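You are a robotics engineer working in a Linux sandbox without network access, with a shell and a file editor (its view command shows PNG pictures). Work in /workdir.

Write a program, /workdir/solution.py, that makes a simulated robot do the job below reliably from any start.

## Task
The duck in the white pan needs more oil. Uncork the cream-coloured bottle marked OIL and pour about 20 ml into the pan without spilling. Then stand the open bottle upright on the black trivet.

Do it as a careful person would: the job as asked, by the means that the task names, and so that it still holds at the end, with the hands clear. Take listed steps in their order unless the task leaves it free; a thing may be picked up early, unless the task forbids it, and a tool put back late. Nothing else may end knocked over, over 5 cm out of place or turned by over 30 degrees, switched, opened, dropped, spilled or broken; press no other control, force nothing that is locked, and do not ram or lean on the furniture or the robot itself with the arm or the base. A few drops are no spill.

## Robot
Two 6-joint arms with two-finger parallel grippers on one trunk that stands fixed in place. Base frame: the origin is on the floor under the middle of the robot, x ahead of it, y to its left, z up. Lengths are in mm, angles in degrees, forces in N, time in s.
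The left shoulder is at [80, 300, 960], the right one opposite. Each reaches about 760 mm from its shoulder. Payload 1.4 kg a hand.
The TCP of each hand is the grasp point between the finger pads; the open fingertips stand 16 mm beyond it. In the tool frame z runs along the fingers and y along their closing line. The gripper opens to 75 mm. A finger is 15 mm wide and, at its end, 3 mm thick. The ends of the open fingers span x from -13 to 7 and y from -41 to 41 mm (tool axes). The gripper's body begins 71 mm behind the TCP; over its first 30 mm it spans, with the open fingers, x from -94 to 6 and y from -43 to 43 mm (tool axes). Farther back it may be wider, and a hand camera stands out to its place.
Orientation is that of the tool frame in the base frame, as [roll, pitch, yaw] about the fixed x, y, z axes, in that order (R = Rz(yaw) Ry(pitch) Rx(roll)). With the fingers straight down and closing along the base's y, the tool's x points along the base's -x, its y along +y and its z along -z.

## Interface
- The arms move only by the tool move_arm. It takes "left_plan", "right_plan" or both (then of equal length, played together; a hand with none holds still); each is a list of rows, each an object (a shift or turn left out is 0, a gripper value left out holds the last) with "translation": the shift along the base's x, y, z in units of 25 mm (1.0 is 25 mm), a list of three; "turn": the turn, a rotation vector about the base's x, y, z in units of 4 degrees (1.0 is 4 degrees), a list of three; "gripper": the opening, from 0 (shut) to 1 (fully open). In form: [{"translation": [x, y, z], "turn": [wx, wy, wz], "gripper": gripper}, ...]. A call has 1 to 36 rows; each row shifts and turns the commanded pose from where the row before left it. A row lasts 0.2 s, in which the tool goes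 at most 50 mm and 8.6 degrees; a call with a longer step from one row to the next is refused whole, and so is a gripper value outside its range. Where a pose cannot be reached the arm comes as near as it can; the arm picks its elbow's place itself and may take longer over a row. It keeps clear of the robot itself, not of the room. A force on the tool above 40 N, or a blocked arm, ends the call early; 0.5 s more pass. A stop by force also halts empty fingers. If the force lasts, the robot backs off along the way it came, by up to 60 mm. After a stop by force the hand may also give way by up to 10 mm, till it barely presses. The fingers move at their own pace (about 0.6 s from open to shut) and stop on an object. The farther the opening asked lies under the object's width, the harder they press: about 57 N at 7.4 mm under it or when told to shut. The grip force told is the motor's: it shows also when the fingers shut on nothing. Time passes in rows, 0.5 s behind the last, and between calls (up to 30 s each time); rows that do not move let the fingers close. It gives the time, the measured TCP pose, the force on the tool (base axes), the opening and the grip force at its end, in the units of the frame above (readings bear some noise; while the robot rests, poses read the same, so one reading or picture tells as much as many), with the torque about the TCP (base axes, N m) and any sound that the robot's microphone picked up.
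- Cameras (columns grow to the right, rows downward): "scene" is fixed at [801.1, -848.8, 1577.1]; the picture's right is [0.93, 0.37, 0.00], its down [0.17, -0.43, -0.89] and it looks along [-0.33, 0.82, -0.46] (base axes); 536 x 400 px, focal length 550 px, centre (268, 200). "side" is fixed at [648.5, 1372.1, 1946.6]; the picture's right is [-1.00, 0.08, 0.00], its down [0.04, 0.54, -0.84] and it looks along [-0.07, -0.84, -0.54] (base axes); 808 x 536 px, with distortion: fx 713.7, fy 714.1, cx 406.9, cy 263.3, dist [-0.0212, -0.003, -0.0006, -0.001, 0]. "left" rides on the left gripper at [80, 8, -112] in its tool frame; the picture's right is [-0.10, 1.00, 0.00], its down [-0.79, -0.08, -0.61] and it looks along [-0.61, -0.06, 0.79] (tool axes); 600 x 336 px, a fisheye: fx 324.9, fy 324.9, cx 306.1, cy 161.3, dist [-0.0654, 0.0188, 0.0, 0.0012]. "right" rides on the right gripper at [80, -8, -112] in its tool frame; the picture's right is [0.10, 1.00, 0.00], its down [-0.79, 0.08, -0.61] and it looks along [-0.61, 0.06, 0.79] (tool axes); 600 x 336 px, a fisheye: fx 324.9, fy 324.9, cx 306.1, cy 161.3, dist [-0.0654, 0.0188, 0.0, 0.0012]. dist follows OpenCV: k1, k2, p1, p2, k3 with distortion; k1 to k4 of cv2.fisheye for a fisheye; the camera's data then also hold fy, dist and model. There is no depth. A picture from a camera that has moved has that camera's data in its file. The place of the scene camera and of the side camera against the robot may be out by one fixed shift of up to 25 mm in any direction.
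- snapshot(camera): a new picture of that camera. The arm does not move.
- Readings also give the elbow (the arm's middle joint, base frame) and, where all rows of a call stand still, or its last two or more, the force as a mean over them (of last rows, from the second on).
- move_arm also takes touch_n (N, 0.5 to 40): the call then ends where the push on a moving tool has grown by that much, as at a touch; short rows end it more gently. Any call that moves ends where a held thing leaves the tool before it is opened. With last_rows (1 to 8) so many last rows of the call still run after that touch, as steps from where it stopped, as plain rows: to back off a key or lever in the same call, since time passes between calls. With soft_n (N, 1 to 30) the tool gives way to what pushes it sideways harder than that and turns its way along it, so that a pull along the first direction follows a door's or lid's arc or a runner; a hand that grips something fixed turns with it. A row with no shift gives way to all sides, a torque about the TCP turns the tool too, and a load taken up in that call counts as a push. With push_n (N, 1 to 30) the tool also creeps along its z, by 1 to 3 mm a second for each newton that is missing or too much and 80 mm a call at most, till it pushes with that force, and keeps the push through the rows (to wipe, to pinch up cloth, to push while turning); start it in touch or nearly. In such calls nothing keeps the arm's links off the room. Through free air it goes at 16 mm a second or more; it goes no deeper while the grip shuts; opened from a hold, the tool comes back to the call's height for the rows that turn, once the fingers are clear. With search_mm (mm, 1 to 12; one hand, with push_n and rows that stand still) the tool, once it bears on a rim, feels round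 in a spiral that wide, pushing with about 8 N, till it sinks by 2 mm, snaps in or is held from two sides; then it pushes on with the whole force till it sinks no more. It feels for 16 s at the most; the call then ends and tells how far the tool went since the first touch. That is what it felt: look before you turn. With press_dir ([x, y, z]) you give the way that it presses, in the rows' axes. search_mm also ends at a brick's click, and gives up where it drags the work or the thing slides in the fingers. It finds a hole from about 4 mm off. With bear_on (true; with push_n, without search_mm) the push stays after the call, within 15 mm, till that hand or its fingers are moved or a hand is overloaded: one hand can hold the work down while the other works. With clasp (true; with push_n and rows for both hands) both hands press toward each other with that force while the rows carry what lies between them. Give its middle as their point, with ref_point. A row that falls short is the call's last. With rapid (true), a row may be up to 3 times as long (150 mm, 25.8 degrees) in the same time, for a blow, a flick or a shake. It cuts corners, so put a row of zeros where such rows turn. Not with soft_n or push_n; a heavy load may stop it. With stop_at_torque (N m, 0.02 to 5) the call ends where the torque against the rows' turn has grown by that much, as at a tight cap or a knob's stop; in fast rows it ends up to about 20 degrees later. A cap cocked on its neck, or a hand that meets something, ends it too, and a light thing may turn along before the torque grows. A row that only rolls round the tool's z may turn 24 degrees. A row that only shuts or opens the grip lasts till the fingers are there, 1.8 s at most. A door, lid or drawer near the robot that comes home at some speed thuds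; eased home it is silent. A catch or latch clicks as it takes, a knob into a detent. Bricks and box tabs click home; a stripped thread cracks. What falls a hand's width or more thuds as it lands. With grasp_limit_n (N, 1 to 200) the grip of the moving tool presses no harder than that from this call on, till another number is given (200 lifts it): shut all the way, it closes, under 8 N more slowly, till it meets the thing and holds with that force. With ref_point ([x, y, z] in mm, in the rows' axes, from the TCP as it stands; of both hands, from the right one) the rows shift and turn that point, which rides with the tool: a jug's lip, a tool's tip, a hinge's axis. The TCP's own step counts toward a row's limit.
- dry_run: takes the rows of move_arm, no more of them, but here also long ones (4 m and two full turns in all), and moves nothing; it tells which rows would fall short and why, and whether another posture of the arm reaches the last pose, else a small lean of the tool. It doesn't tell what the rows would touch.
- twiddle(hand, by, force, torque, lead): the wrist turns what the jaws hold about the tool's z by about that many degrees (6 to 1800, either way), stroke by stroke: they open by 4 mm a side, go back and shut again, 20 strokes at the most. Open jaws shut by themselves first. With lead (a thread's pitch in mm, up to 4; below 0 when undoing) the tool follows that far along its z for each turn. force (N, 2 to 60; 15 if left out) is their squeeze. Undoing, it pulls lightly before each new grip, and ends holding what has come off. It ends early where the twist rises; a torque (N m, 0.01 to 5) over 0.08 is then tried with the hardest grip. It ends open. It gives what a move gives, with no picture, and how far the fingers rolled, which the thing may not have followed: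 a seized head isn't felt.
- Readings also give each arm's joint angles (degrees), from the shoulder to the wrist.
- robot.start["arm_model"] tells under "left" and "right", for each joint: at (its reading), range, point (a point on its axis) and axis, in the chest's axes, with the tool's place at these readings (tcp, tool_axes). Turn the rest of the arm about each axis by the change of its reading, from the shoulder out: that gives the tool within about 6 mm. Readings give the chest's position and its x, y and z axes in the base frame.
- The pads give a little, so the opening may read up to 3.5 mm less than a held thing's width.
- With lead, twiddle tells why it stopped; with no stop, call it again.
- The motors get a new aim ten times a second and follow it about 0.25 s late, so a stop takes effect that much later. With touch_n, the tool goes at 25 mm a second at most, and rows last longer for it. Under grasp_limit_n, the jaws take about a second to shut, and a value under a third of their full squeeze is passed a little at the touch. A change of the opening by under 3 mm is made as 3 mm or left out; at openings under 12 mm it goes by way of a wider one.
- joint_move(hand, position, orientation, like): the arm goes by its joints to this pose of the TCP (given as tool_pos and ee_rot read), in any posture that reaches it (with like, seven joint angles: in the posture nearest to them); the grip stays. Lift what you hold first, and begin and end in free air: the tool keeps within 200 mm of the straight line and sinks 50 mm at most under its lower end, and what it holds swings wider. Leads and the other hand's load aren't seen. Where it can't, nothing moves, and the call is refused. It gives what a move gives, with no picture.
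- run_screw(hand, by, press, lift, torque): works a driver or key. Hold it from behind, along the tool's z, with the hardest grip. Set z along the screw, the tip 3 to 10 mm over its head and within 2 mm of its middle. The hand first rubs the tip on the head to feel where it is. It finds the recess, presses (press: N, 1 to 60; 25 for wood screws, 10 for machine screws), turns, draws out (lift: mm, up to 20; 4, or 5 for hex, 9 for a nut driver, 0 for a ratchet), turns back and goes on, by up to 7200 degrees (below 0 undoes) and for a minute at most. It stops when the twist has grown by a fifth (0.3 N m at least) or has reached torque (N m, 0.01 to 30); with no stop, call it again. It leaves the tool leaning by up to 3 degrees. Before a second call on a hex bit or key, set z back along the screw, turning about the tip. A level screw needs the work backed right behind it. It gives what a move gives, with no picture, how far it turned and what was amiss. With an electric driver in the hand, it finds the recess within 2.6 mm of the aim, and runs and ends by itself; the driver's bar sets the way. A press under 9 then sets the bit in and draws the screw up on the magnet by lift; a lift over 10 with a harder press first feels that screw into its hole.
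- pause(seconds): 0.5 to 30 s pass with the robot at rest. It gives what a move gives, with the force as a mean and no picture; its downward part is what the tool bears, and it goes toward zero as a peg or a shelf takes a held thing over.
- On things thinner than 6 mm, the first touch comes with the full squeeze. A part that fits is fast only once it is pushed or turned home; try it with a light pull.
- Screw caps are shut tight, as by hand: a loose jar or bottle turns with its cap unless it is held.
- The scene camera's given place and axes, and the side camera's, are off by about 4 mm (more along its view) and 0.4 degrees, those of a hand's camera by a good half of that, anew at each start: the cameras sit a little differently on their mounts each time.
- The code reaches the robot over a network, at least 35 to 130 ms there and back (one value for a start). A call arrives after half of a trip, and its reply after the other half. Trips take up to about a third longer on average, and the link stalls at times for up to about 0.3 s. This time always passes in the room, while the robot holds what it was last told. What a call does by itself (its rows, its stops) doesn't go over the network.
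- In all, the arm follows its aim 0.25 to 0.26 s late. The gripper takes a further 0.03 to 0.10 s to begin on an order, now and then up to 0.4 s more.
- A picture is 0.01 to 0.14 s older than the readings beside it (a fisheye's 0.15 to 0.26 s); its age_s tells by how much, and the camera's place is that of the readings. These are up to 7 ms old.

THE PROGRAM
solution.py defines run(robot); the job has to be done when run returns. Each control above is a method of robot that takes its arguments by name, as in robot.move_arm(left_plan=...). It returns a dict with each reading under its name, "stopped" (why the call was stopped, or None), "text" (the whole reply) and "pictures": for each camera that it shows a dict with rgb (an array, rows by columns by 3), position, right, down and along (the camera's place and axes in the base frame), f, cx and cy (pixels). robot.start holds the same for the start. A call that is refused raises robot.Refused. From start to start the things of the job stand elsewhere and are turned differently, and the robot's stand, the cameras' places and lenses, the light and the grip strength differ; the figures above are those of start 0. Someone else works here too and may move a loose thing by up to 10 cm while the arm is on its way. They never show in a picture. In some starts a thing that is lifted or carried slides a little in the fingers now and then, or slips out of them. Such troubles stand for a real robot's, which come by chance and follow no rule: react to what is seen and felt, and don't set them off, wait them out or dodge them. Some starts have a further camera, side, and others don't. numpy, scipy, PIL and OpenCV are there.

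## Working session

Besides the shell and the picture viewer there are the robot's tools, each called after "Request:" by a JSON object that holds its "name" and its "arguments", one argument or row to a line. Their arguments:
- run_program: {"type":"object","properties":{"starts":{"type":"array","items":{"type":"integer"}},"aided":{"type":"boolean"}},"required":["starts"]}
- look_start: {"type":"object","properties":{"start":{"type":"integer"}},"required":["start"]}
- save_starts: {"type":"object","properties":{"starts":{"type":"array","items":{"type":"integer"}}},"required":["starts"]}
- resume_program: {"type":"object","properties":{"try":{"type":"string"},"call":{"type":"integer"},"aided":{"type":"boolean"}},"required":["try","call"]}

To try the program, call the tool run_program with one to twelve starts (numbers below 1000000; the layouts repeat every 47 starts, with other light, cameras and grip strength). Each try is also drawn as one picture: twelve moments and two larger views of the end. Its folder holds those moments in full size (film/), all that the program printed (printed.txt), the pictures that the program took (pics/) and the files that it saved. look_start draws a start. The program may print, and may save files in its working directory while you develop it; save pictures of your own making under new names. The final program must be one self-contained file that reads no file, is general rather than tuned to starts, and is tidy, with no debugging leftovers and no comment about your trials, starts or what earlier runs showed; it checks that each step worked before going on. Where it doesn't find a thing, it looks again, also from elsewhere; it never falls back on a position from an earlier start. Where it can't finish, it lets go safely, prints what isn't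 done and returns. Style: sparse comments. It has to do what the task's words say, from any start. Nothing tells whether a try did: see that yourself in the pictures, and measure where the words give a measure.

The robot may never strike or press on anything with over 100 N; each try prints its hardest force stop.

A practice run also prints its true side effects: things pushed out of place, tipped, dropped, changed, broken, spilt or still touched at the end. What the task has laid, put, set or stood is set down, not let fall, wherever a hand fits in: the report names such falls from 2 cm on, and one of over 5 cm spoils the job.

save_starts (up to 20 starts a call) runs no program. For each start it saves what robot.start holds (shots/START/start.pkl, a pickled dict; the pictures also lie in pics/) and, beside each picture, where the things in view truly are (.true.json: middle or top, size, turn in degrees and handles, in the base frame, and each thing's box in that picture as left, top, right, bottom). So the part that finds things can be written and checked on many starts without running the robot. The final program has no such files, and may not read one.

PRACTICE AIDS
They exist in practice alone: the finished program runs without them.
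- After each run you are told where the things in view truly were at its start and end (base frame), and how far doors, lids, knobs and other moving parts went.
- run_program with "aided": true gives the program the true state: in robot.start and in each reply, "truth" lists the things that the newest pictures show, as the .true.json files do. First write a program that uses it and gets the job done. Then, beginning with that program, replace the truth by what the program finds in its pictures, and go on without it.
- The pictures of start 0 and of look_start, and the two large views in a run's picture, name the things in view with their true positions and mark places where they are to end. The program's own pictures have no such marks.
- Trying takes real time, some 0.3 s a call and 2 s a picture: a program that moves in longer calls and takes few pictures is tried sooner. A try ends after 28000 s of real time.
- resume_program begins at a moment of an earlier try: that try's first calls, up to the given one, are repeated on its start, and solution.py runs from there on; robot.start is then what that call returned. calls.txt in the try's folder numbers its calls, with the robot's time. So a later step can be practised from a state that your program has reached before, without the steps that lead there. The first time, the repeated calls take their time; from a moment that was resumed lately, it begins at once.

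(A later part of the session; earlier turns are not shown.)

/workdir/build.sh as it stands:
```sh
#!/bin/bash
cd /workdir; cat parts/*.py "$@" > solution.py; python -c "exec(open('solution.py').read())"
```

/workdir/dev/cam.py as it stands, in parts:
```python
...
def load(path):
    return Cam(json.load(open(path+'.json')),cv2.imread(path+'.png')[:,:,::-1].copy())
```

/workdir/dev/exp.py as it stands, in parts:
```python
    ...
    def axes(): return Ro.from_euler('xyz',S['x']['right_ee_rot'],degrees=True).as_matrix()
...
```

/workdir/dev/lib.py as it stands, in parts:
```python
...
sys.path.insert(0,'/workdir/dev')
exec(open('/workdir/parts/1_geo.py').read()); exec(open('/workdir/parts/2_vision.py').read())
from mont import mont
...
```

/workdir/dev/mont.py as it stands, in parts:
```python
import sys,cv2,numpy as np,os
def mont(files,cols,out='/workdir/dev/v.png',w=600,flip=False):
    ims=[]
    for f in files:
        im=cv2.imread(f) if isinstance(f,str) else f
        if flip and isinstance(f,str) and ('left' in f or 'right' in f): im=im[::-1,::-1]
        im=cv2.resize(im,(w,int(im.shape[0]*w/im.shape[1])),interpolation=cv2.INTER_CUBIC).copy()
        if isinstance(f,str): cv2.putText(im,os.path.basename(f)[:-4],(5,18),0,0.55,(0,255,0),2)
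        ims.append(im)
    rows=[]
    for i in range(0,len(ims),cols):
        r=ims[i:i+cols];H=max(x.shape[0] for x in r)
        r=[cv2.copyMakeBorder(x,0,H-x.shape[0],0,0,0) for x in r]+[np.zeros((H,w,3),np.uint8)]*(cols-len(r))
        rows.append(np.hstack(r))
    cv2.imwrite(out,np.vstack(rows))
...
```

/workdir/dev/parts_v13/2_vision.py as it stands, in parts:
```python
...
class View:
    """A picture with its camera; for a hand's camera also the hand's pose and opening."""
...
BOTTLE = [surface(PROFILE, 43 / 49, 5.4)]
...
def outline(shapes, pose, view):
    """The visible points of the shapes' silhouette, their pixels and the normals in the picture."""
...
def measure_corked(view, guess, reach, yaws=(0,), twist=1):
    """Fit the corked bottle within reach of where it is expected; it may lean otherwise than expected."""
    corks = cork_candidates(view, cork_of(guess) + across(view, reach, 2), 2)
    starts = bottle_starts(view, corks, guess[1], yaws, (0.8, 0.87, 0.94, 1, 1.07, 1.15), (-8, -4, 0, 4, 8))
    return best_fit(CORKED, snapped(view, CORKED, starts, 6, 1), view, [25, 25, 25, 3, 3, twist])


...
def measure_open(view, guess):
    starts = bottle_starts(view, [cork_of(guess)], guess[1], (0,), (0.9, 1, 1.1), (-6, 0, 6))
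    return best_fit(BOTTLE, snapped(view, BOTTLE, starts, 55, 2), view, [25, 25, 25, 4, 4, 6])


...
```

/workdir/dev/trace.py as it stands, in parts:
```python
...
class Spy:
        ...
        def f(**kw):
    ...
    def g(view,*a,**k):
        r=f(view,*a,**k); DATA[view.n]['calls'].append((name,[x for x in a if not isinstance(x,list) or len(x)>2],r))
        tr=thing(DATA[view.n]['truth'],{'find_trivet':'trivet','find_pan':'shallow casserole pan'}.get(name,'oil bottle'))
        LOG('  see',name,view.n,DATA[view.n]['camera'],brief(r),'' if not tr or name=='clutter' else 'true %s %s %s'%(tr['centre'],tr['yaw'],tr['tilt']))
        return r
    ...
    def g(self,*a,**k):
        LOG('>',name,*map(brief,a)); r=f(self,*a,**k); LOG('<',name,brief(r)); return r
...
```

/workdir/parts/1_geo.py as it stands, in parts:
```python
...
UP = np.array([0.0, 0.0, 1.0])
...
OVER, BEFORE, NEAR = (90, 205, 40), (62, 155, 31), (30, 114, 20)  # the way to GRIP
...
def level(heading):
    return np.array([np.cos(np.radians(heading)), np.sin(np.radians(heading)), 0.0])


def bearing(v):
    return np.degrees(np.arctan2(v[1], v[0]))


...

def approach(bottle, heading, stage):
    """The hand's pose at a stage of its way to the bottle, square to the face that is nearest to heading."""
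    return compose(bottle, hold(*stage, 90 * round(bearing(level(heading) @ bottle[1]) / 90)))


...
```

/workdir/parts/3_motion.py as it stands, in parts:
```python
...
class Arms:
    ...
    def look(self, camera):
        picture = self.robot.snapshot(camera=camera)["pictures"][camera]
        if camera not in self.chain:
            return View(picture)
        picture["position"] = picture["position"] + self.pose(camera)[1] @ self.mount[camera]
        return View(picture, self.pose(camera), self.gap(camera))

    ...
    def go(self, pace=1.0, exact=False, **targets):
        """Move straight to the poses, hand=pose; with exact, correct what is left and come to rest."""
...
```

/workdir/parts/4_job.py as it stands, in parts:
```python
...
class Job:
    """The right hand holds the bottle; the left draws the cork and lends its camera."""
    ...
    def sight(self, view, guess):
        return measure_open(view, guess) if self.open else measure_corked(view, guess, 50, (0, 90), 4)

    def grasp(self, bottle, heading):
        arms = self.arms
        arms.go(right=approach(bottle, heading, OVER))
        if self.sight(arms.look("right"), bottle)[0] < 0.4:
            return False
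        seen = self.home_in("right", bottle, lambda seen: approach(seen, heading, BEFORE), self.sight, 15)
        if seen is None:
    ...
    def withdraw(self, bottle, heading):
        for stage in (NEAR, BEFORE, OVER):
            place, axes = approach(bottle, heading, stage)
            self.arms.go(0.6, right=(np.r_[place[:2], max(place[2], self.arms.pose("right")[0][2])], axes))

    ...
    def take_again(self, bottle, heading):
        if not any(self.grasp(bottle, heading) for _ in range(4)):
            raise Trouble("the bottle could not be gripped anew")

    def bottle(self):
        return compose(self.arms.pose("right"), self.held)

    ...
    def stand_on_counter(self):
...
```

```bash
cd /workdir; cat > dev/t110.py <<'E'
import pickle,sys,numpy as np,cv2
exec(''.join(open('parts/%s'%f).read() for f in ('1_geo.py','2_vision.py','3_motion.py','4_job.py')))
D=pickle.load(open('runs/127_start1066/data.pkl','rb')); ims=[]
for n,d in D.items():
    if d['camera']!='right': continue
    v=View(d['pic'],d['hand'],d['gap']); im=np.ascontiguousarray(np.asarray(d['pic']['rgb'])[...,:3]).astype(np.uint8)
    name,a,(s,pose)=d['calls'][0]
    for u in outline(BOTTLE,pose,v)[1][::2]: cv2.circle(im,tuple(np.round(u).astype(int)),0,(0,0,255),-1)
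    im=np.ascontiguousarray(im[::-1,::-1]); cv2.putText(im,'%d %.2f'%(n,s),(5,20),0,0.6,(0,255,0),2); ims.append(im)
while len(ims)%3: ims.append(0*ims[0])
cv2.imwrite('dev/v.png',np.vstack([np.hstack(ims[i:i+3]) for i in range(0,len(ims),3)])[...,::-1])
E
python dev/t110.py
```

```text
(no output)
```

View /workdir/dev/v.png

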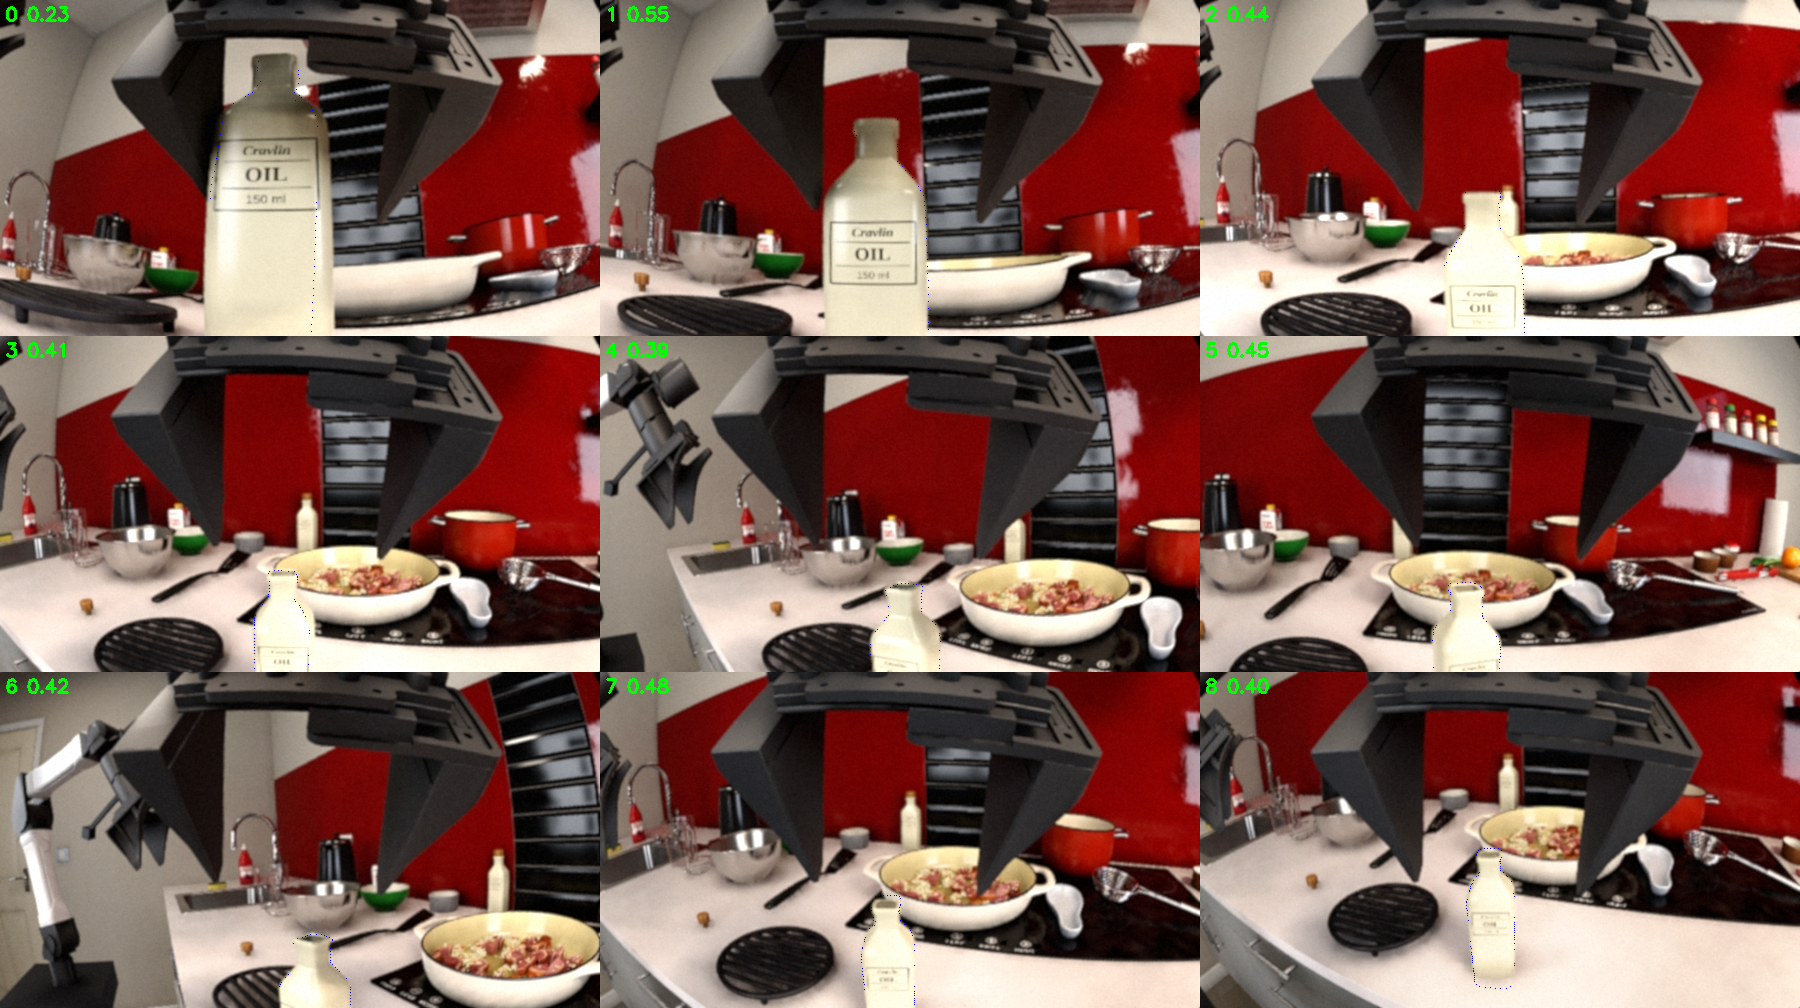

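```bash
cd /workdir; cat > dev/t111.py <<'E'
import pickle,sys,numpy as np,cv2,glob
from multiprocessing import Pool
exec(''.join(open('parts/%s'%f).read() for f in ('1_geo.py','2_vision.py','3_motion.py','4_job.py')))
def one(f):
    try: D=pickle.load(open(f,'rb'))
    except Exception: return []
    out=[]
    for n,d in D.items():
        if d['camera']!='right': continue
        for name,a,r in d['calls']:
            if name!='measure_open' or len(out)>=9: continue
            v=View(d['pic'],d['hand'],d['gap']); g=a[0]
            side=v.axes[0]*[1,1,0]
            out.append((f,n,measure_open(v,g)[0],[round(measure_open(v,(g[0]+k*side,g[1]))[0],2) for k in (-130,130)],np.linalg.norm(v.eye-g[0]-100*UP)))
    return out
fs=sorted(glob.glob('runs/*/data.pkl'),key=lambda f:-int(f.split('/')[1].split('_')[0]))[:60]
print(len(fs))
with Pool(6) as p:
    for o in p.imap(one,fs):
        for x in o: print(x[0][5:-9],x[1],'%.2f'%x[2],x[3],'%.0f'%x[4])
E
nproc; timeout 200 python dev/t111.py 2>&1 | tail -90
```

```text
2
60
127_start1066 1 0.55 [0.32, 0.34] 168
127_start1066 2 0.44 [0.24, 0.23] 206
127_start1066 3 0.41 [0.23, 0.26] 260
127_start1066 4 0.39 [0.23, 0.29] 258
127_start1066 5 0.45 [0.22, 0.26] 258
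127_start1066 6 0.42 [0.24, 0.4] 258
127_start1066 7 0.48 [0.21, 0.26] 295
127_start1066 8 0.40 [0.19, 0.22] 326
124_start1066 298 0.49 [0.3, 0.18] 262
057_start333 41 0.52 [0.46, 0.35] 236
057_start355 37 0.57 [0.34, 0.34] 230
057_start364 43 0.57 [0.44, 0.34] 263
057_start336 46 0.55 [0.3, 0.23] 259
057_start350 34 0.66 [0.45, 0.3] 253
057_start359 44 0.53 [0.39, 0.22] 256
057_start339 33 0.60 [0.41, 0.25] 268
057_start330 47 0.58 [0.32, 0.23] 254
057_start343 41 0.56 [0.34, 0.31] 260
057_start346 38 0.54 [0.34, 0.24] 258
057_start307 41 0.51 [0.44, 0.28] 221
057_start292 49 0.61 [0.37, 0.22] 267
056_start290 40 0.60 [0.41, 0.34] 260
056_start312 42 0.55 [0.39, 0.23] 258
056_start288 30 0.51 [0.46, 0.24] 266
056_start285 32 0.59 [0.46, 0.24] 261
056_start300 31 0.59 [0.39, 0.24] 261
056_start297 44 0.22 [0.26, 0.2] 257
056_start294 36 0.64 [0.52, 0.34] 262
056_start295 59 0.65 [0.33, 0.21] 265
056_start303 29 0.61 [0.4, 0.32] 258
056_start292 62 0.50 [0.31, 0.21] 269
056_start309 32 0.52 [0.44, 0.32] 251
```

```bash
cd /workdir; python - <<'E'
def sub(f,a,b):
    s=open(f).read(); assert s.count(a)==1,(f,a,s.count(a)); open(f,'w').write(s.replace(a,b))
j='parts/4_job.py'
sub('parts/1_geo.py','''def approach(bottle, heading, stage):''','''def approach(bottle, heading, stage, aside=0):''')
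sub('parts/1_geo.py','''90 * round(bearing(level(heading) @ bottle[1]) / 90)))''','''90 * round(bearing(level(heading) @ bottle[1]) / 90) + aside))''')
sub(j,'''        return measure_open(view, guess) if self.open else measure_corked(view, guess, 50, (0, 90), 4)

    def grasp(self, bottle, heading):
        arms = self.arms
        arms.go(right=approach(bottle, heading, OVER))
        if self.sight(arms.look("right"), bottle)[0] < 0.4:
            return False
''','''        if not self.open:
            return measure_corked(view, guess, 50, (0, 90), 4)
        score, pose = measure_open(view, guess)
        return score + 0.07, pose  # without its cork the pale bottle stands out less

    def grasp(self, bottle, heading):
        arms = self.arms
        for aside in (0, -25, 25):
            arms.go(right=approach(bottle, heading, OVER, aside))
            if self.sight(arms.look("right"), bottle)[0] >= 0.4:
                break
            if not self.open or aside > 0:
                return False
        if aside:
            arms.go(right=approach(bottle, heading, OVER))
''')
E
grep -n "def grasp" -A22 parts/4_job.py
```

```text
85:    def grasp(self, bottle, heading):
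86-        arms = self.arms
87-        for aside in (0, -25, 25):
88-            arms.go(right=approach(bottle, heading, OVER, aside))
89-            if self.sight(arms.look("right"), bottle)[0] >= 0.4:
90-                break
91-            if not self.open or aside > 0:
92-                return False
93-        if aside:
94-            arms.go(right=approach(bottle, heading, OVER))
95-        seen = self.home_in("right", bottle, lambda seen: approach(seen, heading, BEFORE), self.sight, 15)
96-        if seen is None:
97-            arms.go(0.6, right=approach(bottle, heading, OVER))
98-            return False
99-        arms.go(0.6, True, right=approach(seen, heading, NEAR))
100-        return self.pick_up(seen, heading)
101-
102-    def pick_up(self, bottle, heading):
103-        """With the open hand at the standing bottle: grip and lift it, or else withdraw."""
104-        arms = self.arms
105-        seen = self.home_in("right", bottle, lambda seen: approach(seen, heading, GRIP),
106-                            lambda view, guess: measure_close(view, BOTTLE, guess), 4)
107-        if seen and 39 < arms.grip("right", 0) < 52:
```

```bash
cd /workdir; python - <<'E'
def sub(f,a,b):
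    s=open(f).read(); assert s.count(a)==1,(f,a,s.count(a)); open(f,'w').write(s.replace(a,b))
j='parts/4_job.py'
sub(j,'''    def grasp(self, bottle, heading):
        arms = self.arms
        for aside in (0, -25, 25):
            arms.go(right=approach(bottle, heading, OVER, aside))
            if self.sight(arms.look("right"), bottle)[0] >= 0.4:
                break
            if not self.open or aside > 0:
                return False
        if aside:
            arms.go(right=approach(bottle, heading, OVER))
''','''    def grasp(self, bottle, heading, aside=0):
        arms = self.arms
        arms.go(right=approach(bottle, heading, OVER, aside))
        if self.sight(arms.look("right"), bottle)[0] < 0.4:
            return False
''')
sub(j,'''        if not any(self.grasp(bottle, heading) for _ in range(4)):
''','''        """Take the bottle where it was put; each further attempt looks at it from another side."""
        if not any(self.grasp(bottle, heading, aside) for aside in (0, -25, 25, -10, 10)):
''')
E
cat > dev/dump3.py <<'E'

_pour=Job.pour
def pour(self):
    bottle,heading=self.stand_on_counter(); self.withdraw(bottle,heading)
    _grasp=self.grasp; skip=[int(self.arms.reading['t']*10)%2+1]
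    def grasp(b,h,aside=0):
        if skip[0]:
            skip[0]-=1; self.arms.go(right=approach(b,h,OVER,aside)); print('aside',aside,'score %.2f'%self.sight(self.arms.look('right'),b)[0]); return False
        r=_grasp(b,h,aside); print('grasp',aside,r); return r
    self.grasp=grasp; self.take_again(bottle,heading); del self.grasp
    _pour(self)
Job.pour=pour
E
./build.sh dev/dump2.py dev/dump3.py && diff dev/solution_110.py solution.py | head -90
```

```text
87c87
< def approach(bottle, heading, stage):
---
> def approach(bottle, heading, stage, aside=0):
89c89
<     return compose(bottle, hold(*stage, 90 * round(bearing(level(heading) @ bottle[1]) / 90)))
---
>     return compose(bottle, hold(*stage, 90 * round(bearing(level(heading) @ bottle[1]) / 90) + aside))
619a620,627
>     def by_joints(self, hand, pose):
>         """Command a pose outright, keeping the arm's posture."""
>         angles = Rotation.from_matrix(pose[1]).as_euler("xyz", degrees=True)
>         self.reading = self.robot.joint_move(hand=hand, position=pose[0].tolist(), orientation=angles.tolist(),
>                                              like=self.reading[hand + "_joint angles"])
>         if self.reading["stopped"]:
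>             raise Stopped("a move was %s" % self.reading["stopped"])
> 
653a662
>         self.aim = None  # the pouring hand's command while it goes by its joints
718c727,730
<         return measure_open(view, guess) if self.open else measure_corked(view, guess, 50, (0, 90), 4)
---
>         if not self.open:
>             return measure_corked(view, guess, 50, (0, 90), 4)
>         score, pose = measure_open(view, guess)
>         return score + 0.07, pose  # without its cork the pale bottle stands out less
720c732
<     def grasp(self, bottle, heading):
---
>     def grasp(self, bottle, heading, aside=0):
722c734
<         arms.go(right=approach(bottle, heading, OVER))
---
>         arms.go(right=approach(bottle, heading, OVER, aside))
792c804,805
<         if not any(self.grasp(bottle, heading) for _ in range(4)):
---
>         """Take the bottle where it was put; each further attempt looks at it from another side."""
>         if not any(self.grasp(bottle, heading, aside) for aside in (0, -25, 25, -10, 10)):
965,971c978,988
<         arms = self.arms
<         place, axes = arms.pose("right")
<         try:
<             arms.play({"right": lambda s: (np.zeros(3), rotation(-s * axes[:, 2]))}, [0, angle, angle])
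<         except Stopped:  # the hand sags after a stop
<             arms.go(0.5, right=(place, axes @ rotation(-angle * UP)))
<             arms.wait(1)
---
>         """Tip the bottle on; gives False after a stop, at which the hand sags. From then on it goes by its joints."""
>         arms, steady = self.arms, True
>         if self.aim is None:
>             place, axes = arms.pose("right")
>             with suppress(Stopped):
>                 arms.play({"right": lambda s: (np.zeros(3), rotation(-s * axes[:, 2]))}, [0, angle, angle])
>                 return True
>             self.aim, steady = (place + 12 * UP, axes), False
>         self.aim = self.aim[0], self.aim[1] @ rotation(-angle * UP)
>         arms.by_joints("right", self.aim)
>         return steady
1022c1039
<         arms, first = self.arms, None
---
>         arms, first, self.aim = self.arms, None, None
1026c1043,1044
<             self.roll(0.5)
---
>             if not self.roll(0.5):
>                 view = None  # what the jolt has slopped out is no sign of the first drops
1148a1167,1203
> 
> 
> # ---- development only: empty the bottle on the counter, to measure what was left
> def dump(self):
>     arms=self.arms; robot=arms.robot
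>     def axes(): return arms.pose('right')[1]
>     def move(shift=(0,0,0),turn=(0,0,0),n=2):
>         row={'translation':(np.array(shift)/25/n).tolist(),'turn':(np.array(turn)/4/n).tolist()}
>         arms.reading=x=robot.move_arm(right_plan=[row]*n+[{'translation':[0,0,0]}])
>         if x['stopped']: print(x['stopped'])
>     p=lambda:arms.pose('right')[0]
>     move((0,0,max(0,1130-p()[2])),n=3)
>     move(np.array([500,-230,1120])-p(),n=12)
>     move(turn=-85*axes()[:,2],n=14); move((0,0,1010-p()[2]),n=5)
>     for i in range(3): move(turn=-15*axes()[:,2],n=8)
>     arms.wait(7); print('gap',arms.gap('right'),'grip %.0f'%inverse(self.held)[0][2],'dumped at %.0f'%self.tilt(),'tilts',np.round(TILTS[-4:],2))
>     move((0,0,100),n=4); move(turn=130*axes()[:,2],n=20)
> TILTS=[]
> _roll=Job.roll
> def roll(self,angle):
>     r=_roll(self,angle); TILTS.append(self.tilt())
```

Request:
{"name": "run_program", "arguments": {
  "starts": [1207,1019,1066,1160,1254]
}}

```text
start 1207: the program ran to its end; ended at 253 s after 384 calls; force stops 0; side effects: spilled 54 ml or g; oil is still touched; something was spilt; picture: runs/128_start1207/film.png
truly, at the start (base frame, mm): oil bottle middle [437.0, -170.0, 976.0], turned -99.0 degrees; shallow casserole pan middle [770.0, -160.0, 934.0], turned -90.0 degrees; trivet top [459.0, 35.0, 918.0], turned 96.0 degrees; trivet middle [459.0, 35.0, 909.0], turned 96.0 degrees; cork stopper middle [437.0, -170.0, 1055.0], turned -99.0 degrees; top drawer unit drawer middle [640.0, 300.0, 777.0], slid to 0.0 (shut 0.0, open 635.0); steel mixing bowl middle [715.0, 350.0, 950.0], turned -90.0 degrees; right zone key middle [624.0, -300.0, 905.0], slid to -0.0 (shut 0.0, open 2.0); middle zone key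 middle [624.0, -245.0, 905.0], slid to -0.0 (shut 0.0, open 2.0)
truly, at the end (base frame, mm): oil bottle middle [501.0, -227.0, 1080.0], turned -91.0 degrees; shallow casserole pan middle [770.0, -160.0, 934.0], turned -90.0 degrees; trivet top [459.0, 35.0, 918.0], turned 96.0 degrees; middle zone key middle [624.0, -245.0, 905.0], slid to -0.0 (shut 0.0, open 2.0); left zone key middle [624.0, -190.0, 905.0], slid to -0.0 (shut 0.0, open 2.0); right zone key middle [624.0, -300.0, 905.0], slid to -0.0 (shut 0.0, open 2.0); duck piece middle [665.0, -186.0, 921.0], turned -90.0 degrees; plus key middle [624.0, -125.0, 905.0], slid to -0.0 (shut 0.0, open 2.0); duck piece middle [680.0, -240.0, 921.0], turned -90.0 degrees; duck piece middle [690.0, -204.0, 923.0], turned -90.0 degrees; duck piece middle [685.0, -157.0, 919.0], turned -90.0 degrees; duck piece middle [704.0, -258.0, 924.0], turned -90.0 degrees; minus key middle [624.0, -85.0, 905.0], slid to -0.0 (shut 0.0, open 2.0); duck piece middle [704.0, -220.0, 920.0], turned -90.0 degrees; cork stopper middle [477.0, 243.0, 913.0], turned 84.0 degrees; duck piece middle [668.0, -96.0, 924.0], turned -90.0 degrees
truly, parts that move: top drawer unit drawer slides from 0 (shut) to 635 (open) mm: 0 at the start, 0 to 0 on the way, 0 at the end; right zone key slides from 0 (shut) to 2 (open) mm: -0 at the start, -0 to -0 on the way, -0 at the end; middle zone key slides from 0 (shut) to 2 (open) mm: -0 at the start, -0 to -0 on the way, -0 at the end; left zone key slides from 0 (shut) to 2 (open) mm: -0 at the start, -0 to -0 on the way, -0 at the end; plus key slides from 0 (shut) to 2 (open) mm: -0 at the start, -0 to -0 on the way, -0 at the end; minus key slides from 0 (shut) to 2 (open) mm: -0 at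 the start, -0 to -0 on the way, -0 at the end; hob power key slides from 0 (shut) to 2 (open) mm: -0 at the start, -0 to -0 on the way, -0 at the end
aside 0 score 0.51
aside -25 score 0.52
grasp 25 True
stop at tilt 74.8, height 70
gap 48.4 grip 85 dumped at 107 tilts [89.66 90.09 90.47 95.12]

start 1019: the program ran to its end; ended at 265 s after 389 calls; force stops 0; side effects: spilled 56 ml or g; oil is still touched; something was spilt; picture: runs/128_start1019/film.png
truly, at the start (base frame, mm): oil bottle middle [437.0, -170.0, 976.0], turned -99.0 degrees; shallow casserole pan middle [770.0, -160.0, 934.0], turned -90.0 degrees; trivet top [459.0, 35.0, 918.0], turned 96.0 degrees; trivet middle [459.0, 35.0, 909.0], turned 96.0 degrees; cork stopper middle [437.0, -170.0, 1055.0], turned -99.0 degrees; top drawer unit drawer middle [640.0, 300.0, 777.0], slid to 0.0 (shut 0.0, open 635.0); steel mixing bowl middle [715.0, 350.0, 950.0], turned -90.0 degrees; right zone key middle [624.0, -300.0, 905.0], slid to -0.0 (shut 0.0, open 2.0); middle zone key middle [624.0, -245.0, 905.0], slid to -0.0 (shut 0.0, open 2.0)
truly, at the end (base frame, mm): oil bottle middle [501.0, -229.0, 1081.0], turned -92.0 degrees; shallow casserole pan middle [770.0, -160.0, 934.0], turned -90.0 degrees; trivet top [459.0, 35.0, 918.0], turned 96.0 degrees; middle zone key middle [624.0, -245.0, 905.0], slid to -0.0 (shut 0.0, open 2.0); left zone key middle [624.0, -190.0, 905.0], slid to -0.0 (shut 0.0, open 2.0); right zone key middle [624.0, -300.0, 905.0], slid to -0.0 (shut 0.0, open 2.0); duck piece middle [665.0, -186.0, 921.0], turned -90.0 degrees; plus key middle [624.0, -125.0, 905.0], slid to -0.0 (shut 0.0, open 2.0); duck piece middle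 [690.0, -204.0, 923.0], turned -90.0 degrees; duck piece middle [704.0, -258.0, 924.0], turned -90.0 degrees; minus key middle [624.0, -85.0, 905.0], slid to -0.0 (shut 0.0, open 2.0); duck piece middle [704.0, -220.0, 920.0], turned -90.0 degrees; cork stopper middle [480.0, 243.0, 913.0], turned 83.0 degrees; duck piece middle [668.0, -96.0, 924.0], turned -90.0 degrees; duck piece middle [709.0, -173.0, 918.0], turned -90.0 degrees; duck piece middle [720.0, -268.0, 921.0], turned -90.0 degrees
truly, parts that move: top drawer unit drawer slides from 0 (shut) to 635 (open) mm: 0 at the start, 0 to 0 on the way, 0 at the end; right zone key slides from 0 (shut) to 2 (open) mm: -0 at the start, -0 to -0 on the way, -0 at the end; middle zone key slides from 0 (shut) to 2 (open) mm: -0 at the start, -0 to -0 on the way, -0 at the end; left zone key slides from 0 (shut) to 2 (open) mm: -0 at the start, -0 to -0 on the way, -0 at the end; plus key slides from 0 (shut) to 2 (open) mm: -0 at the start, -0 to -0 on the way, -0 at the end; minus key slides from 0 (shut) to 2 (open) mm: -0 at the start, -0 to -0 on the way, -0 at the end; hob power key slides from 0 (shut) to 2 (open) mm: -0 at the start, -0 to -0 on the way, -0 at the end
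aside 0 score 0.51
grasp -25 False
grasp 25 True
stop at tilt 75.5, height 71
gap 48.6 grip 86 dumped at 107 tilts [88.76 89.14 89.93 94.71]

start 1066: the program ran to its end; ended at 242 s after 365 calls; force stops 0; side effects: spilled 61 ml or g; oil is still touched; something was spilt; picture: runs/128_start1066/film.png
truly, at the start (base frame, mm): oil bottle middle [437.0, -170.0, 976.0], turned -99.0 degrees; shallow casserole pan middle [770.0, -160.0, 934.0], turned -90.0 degrees; trivet top [459.0, 35.0, 918.0], turned 96.0 degrees; trivet middle [459.0, 35.0, 909.0], turned 96.0 degrees; cork stopper middle [437.0, -170.0, 1055.0], turned -99.0 degrees; top drawer unit drawer middle [640.0, 300.0, 777.0], slid to 0.0 (shut 0.0, open 635.0); steel mixing bowl middle [715.0, 350.0, 950.0], turned -90.0 degrees; right zone key middle [624.0, -300.0, 905.0], slid to -0.0 (shut 0.0, open 2.0); middle zone key middle [624.0, -245.0, 905.0], slid to -0.0 (shut 0.0, open 2.0)
truly, at the end (base frame, mm): oil bottle middle [501.0, -228.0, 1079.0], turned -91.0 degrees; shallow casserole pan middle [770.0, -160.0, 934.0], turned -90.0 degrees; trivet top [459.0, 35.0, 918.0], turned 96.0 degrees; middle zone key middle [624.0, -245.0, 905.0], slid to -0.0 (shut 0.0, open 2.0); left zone key middle [624.0, -190.0, 905.0], slid to -0.0 (shut 0.0, open 2.0); right zone key middle [624.0, -300.0, 905.0], slid to -0.0 (shut 0.0, open 2.0); duck piece middle [665.0, -186.0, 921.0], turned -90.0 degrees; plus key middle [624.0, -125.0, 905.0], slid to -0.0 (shut 0.0, open 2.0); duck piece middle [680.0, -240.0, 921.0], turned -90.0 degrees; duck piece middle [690.0, -204.0, 923.0], turned -90.0 degrees; duck piece middle [685.0, -157.0, 919.0],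 turned -90.0 degrees; duck piece middle [704.0, -258.0, 924.0], turned -90.0 degrees; minus key middle [624.0, -85.0, 905.0], slid to -0.0 (shut 0.0, open 2.0); cork stopper middle [472.0, 241.0, 913.0], turned 83.0 degrees; duck piece middle [704.0, -220.0, 920.0], turned -90.0 degrees; duck piece middle [668.0, -96.0, 924.0], turned -90.0 degrees
truly, parts that move: top drawer unit drawer slides from 0 (shut) to 635 (open) mm: 0 at the start, 0 to 0 on the way, 0 at the end; right zone key slides from 0 (shut) to 2 (open) mm: -0 at the start, -0 to -0 on the way, -0 at the end; middle zone key slides from 0 (shut) to 2 (open) mm: -0 at the start, -0 to -0 on the way, -0 at the end; left zone key slides from 0 (shut) to 2 (open) mm: -0 at the start, -0 to -0 on the way, -0 at the end; plus key slides from 0 (shut) to 2 (open) mm: -0 at the start, -0 to -0 on the way, -0 at the end; minus key slides from 0 (shut) to 2 (open) mm: -0 at the start, -0 to -0 on the way, -0 at the end; hob power key slides from 0 (shut) to 2 (open) mm: -0 at the start, -0 to -0 on the way, -0 at the end
aside 0 score 0.44
aside -25 score 0.53
grasp 25 True
stop at tilt 74.8, height 76
gap 48.4 grip 88 dumped at 110 tilts [89.25 89.87 90.15 94.71]

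start 1160: the program ran to its end; ended at 247 s after 339 calls; force stops 0; side effects: spilled 74 ml or g; oil is still touched; something was spilt; picture: runs/128_start1160/film.png
truly, at the start (base frame, mm): oil bottle middle [437.0, -170.0, 976.0], turned -99.0 degrees; shallow casserole pan middle [770.0, -160.0, 934.0], turned -90.0 degrees; trivet top [459.0, 35.0, 918.0], turned 96.0 degrees; trivet middle [459.0, 35.0, 909.0], turned 96.0 degrees; cork stopper middle [437.0, -170.0, 1055.0], turned -99.0 degrees; top drawer unit drawer middle [640.0, 300.0, 777.0], slid to 0.0 (shut 0.0, open 635.0); steel mixing bowl middle [715.0, 350.0, 950.0], turned -90.0 degrees; right zone key middle [624.0, -300.0, 905.0], slid to -0.0 (shut 0.0, open 2.0); middle zone key middle [624.0, -245.0, 905.0], slid to -0.0 (shut 0.0, open 2.0)
truly, at the end (base frame, mm): oil bottle middle [503.0, -228.0, 1084.0], turned -92.0 degrees; shallow casserole pan middle [770.0, -160.0, 934.0], turned -90.0 degrees; trivet top [459.0, 35.0, 918.0], turned 96.0 degrees; middle zone key middle [624.0, -245.0, 905.0], slid to -0.0 (shut 0.0, open 2.0); left zone key middle [624.0, -190.0, 905.0], slid to -0.0 (shut 0.0, open 2.0); right zone key middle [624.0, -300.0, 905.0], slid to -0.0 (shut 0.0, open 2.0); duck piece middle [665.0, -186.0, 921.0], turned -90.0 degrees; plus key middle [624.0, -125.0, 905.0], slid to -0.0 (shut 0.0, open 2.0); duck piece middle [680.0, -240.0, 921.0], turned -90.0 degrees; duck piece middle [690.0, -204.0, 923.0], turned -90.0 degrees; duck piece middle [685.0, -157.0, 919.0], turned -90.0 degrees; duck piece middle [704.0, -258.0, 924.0], turned -90.0 degrees; minus key middle [624.0, -85.0, 905.0], slid to -0.0 (shut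 0.0, open 2.0); duck piece middle [704.0, -220.0, 920.0], turned -90.0 degrees; cork stopper middle [472.0, 244.0, 913.0], turned 82.0 degrees; duck piece middle [668.0, -96.0, 924.0], turned -90.0 degrees
truly, parts that move: top drawer unit drawer slides from 0 (shut) to 635 (open) mm: 0 at the start, 0 to 0 on the way, 0 at the end; right zone key slides from 0 (shut) to 2 (open) mm: -0 at the start, -0 to -0 on the way, -0 at the end; middle zone key slides from 0 (shut) to 2 (open) mm: -0 at the start, -0 to -0 on the way, -0 at the end; left zone key slides from 0 (shut) to 2 (open) mm: -0 at the start, -0 to -0 on the way, -0 at the end; plus key slides from 0 (shut) to 2 (open) mm: -0 at the start, -0 to -0 on the way, -0 at the end; minus key slides from 0 (shut) to 2 (open) mm: -0 at the start, -0 to -0 on the way, -0 at the end; hob power key slides from 0 (shut) to 2 (open) mm: -0 at the start, -0 to -0 on the way, -0 at the end
aside 0 score 0.48
grasp -25 True
stop at tilt 73.3, height 71
gap 48.6 grip 86 dumped at 107 tilts [85.53 85.76 86.44 91.35]

start 1254: the program ran to its end; ended at 262 s after 390 calls; force stops 0; side effects: spilled 55 ml or g; oil is still touched; something was spilt; picture: runs/128_start1254/film.png
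truly, at the start (base frame, mm): oil bottle middle [437.0, -170.0, 976.0], turned -99.0 degrees; shallow casserole pan middle [770.0, -160.0, 934.0], turned -90.0 degrees; trivet top [459.0, 35.0, 918.0], turned 96.0 degrees; trivet middle [459.0, 35.0, 909.0], turned 96.0 degrees; cork stopper middle [437.0, -170.0, 1055.0], turned -99.0 degrees; top drawer unit drawer middle [640.0, 300.0, 777.0], slid to 0.0 (shut 0.0, open 635.0); steel mixing bowl middle [715.0, 350.0, 950.0], turned -90.0 degrees; right zone key middle [624.0, -300.0, 905.0], slid to -0.0 (shut 0.0, open 2.0); middle zone key middle [624.0, -245.0, 905.0], slid to -0.0 (shut 0.0, open 2.0)
truly, at the end (base frame, mm): oil bottle middle [504.0, -228.0, 1085.0], turned -91.0 degrees; shallow casserole pan middle [770.0, -160.0, 934.0], turned -90.0 degrees; trivet top [459.0, 35.0, 918.0], turned 96.0 degrees; middle zone key middle [624.0, -245.0, 905.0], slid to -0.0 (shut 0.0, open 2.0); left zone key middle [624.0, -190.0, 905.0], slid to -0.0 (shut 0.0, open 2.0); right zone key middle [624.0, -300.0, 905.0], slid to -0.0 (shut 0.0, open 2.0); duck piece middle [665.0, -186.0, 921.0], turned -90.0 degrees; plus key middle [624.0, -125.0, 905.0], slid to -0.0 (shut 0.0, open 2.0); duck piece middle [680.0, -240.0, 921.0], turned -90.0 degrees; duck piece middle [690.0, -204.0, 923.0], turned -90.0 degrees; duck piece middle [685.0, -157.0, 919.0], turned -90.0 degrees; duck piece middle [704.0, -258.0, 924.0], turned -90.0 degrees; minus key middle [624.0, -85.0, 905.0], slid to -0.0 (shut 0.0, open 2.0); duck piece middle [704.0, -220.0, 920.0], turned -90.0 degrees; duck piece middle [668.0, -96.0, 924.0], turned -90.0 degrees; cork stopper middle [479.0, 241.0, 913.0], turned 83.0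 degrees
truly, parts that move: top drawer unit drawer slides from 0 (shut) to 635 (open) mm: 0 at the start, 0 to 0 on the way, 0 at the end; right zone key slides from 0 (shut) to 2 (open) mm: -0 at the start, -0 to -0 on the way, -0 at the end; middle zone key slides from 0 (shut) to 2 (open) mm: -0 at the start, -0 to -0 on the way, -0 at the end; left zone key slides from 0 (shut) to 2 (open) mm: -0 at the start, -0 to -0 on the way, -0 at the end; plus key slides from 0 (shut) to 2 (open) mm: -0 at the start, -0 to -0 on the way, -0 at the end; minus key slides from 0 (shut) to 2 (open) mm: -0 at the start, -0 to -0 on the way, -0 at the end; hob power key slides from 0 (shut) to 2 (open) mm: -0 at the start, -0 to -0 on the way, -0 at the end
aside 0 score 0.59
grasp -25 True
stop at tilt 73.4, height 66
gap 48.4 grip 83 dumped at 107 tilts [88.68 89.07 89.34 94.33]
```

```bash
cd /workdir; ./build.sh; cp solution.py dev/solution_129.py; rm -rf dev/parts_v14; cp -r parts dev/parts_v14; tail -16 solution.py; grep -n -i -E 'open\(|pickle|truth|development' solution.py; ls runs | grep -E 'start13[01][0-9]$'
```

```text
def run(robot):
    job = Job(robot)
    steps = [("uncork the bottle", job.uncork), ("pour the oil", job.pour),
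             ("stand the bottle on the trivet", job.stand_on_trivet)]
    try:
        while steps:
            steps[0][1]()
            steps.pop(0)
    except (Trouble, robot.Refused) as trouble:
        print("Not done: %s (%s)." % (", ".join(name for name, _ in steps), trouble))
        try:
            job.let_go()
        except (Trouble, robot.Refused) as trouble:
            print("The hands could not be emptied (%s)." % trouble)
416:def measure_open(view, guess):
729:        score, pose = measure_open(view, guess)
1090:        score, seen = measure_open(view, bottle)
```

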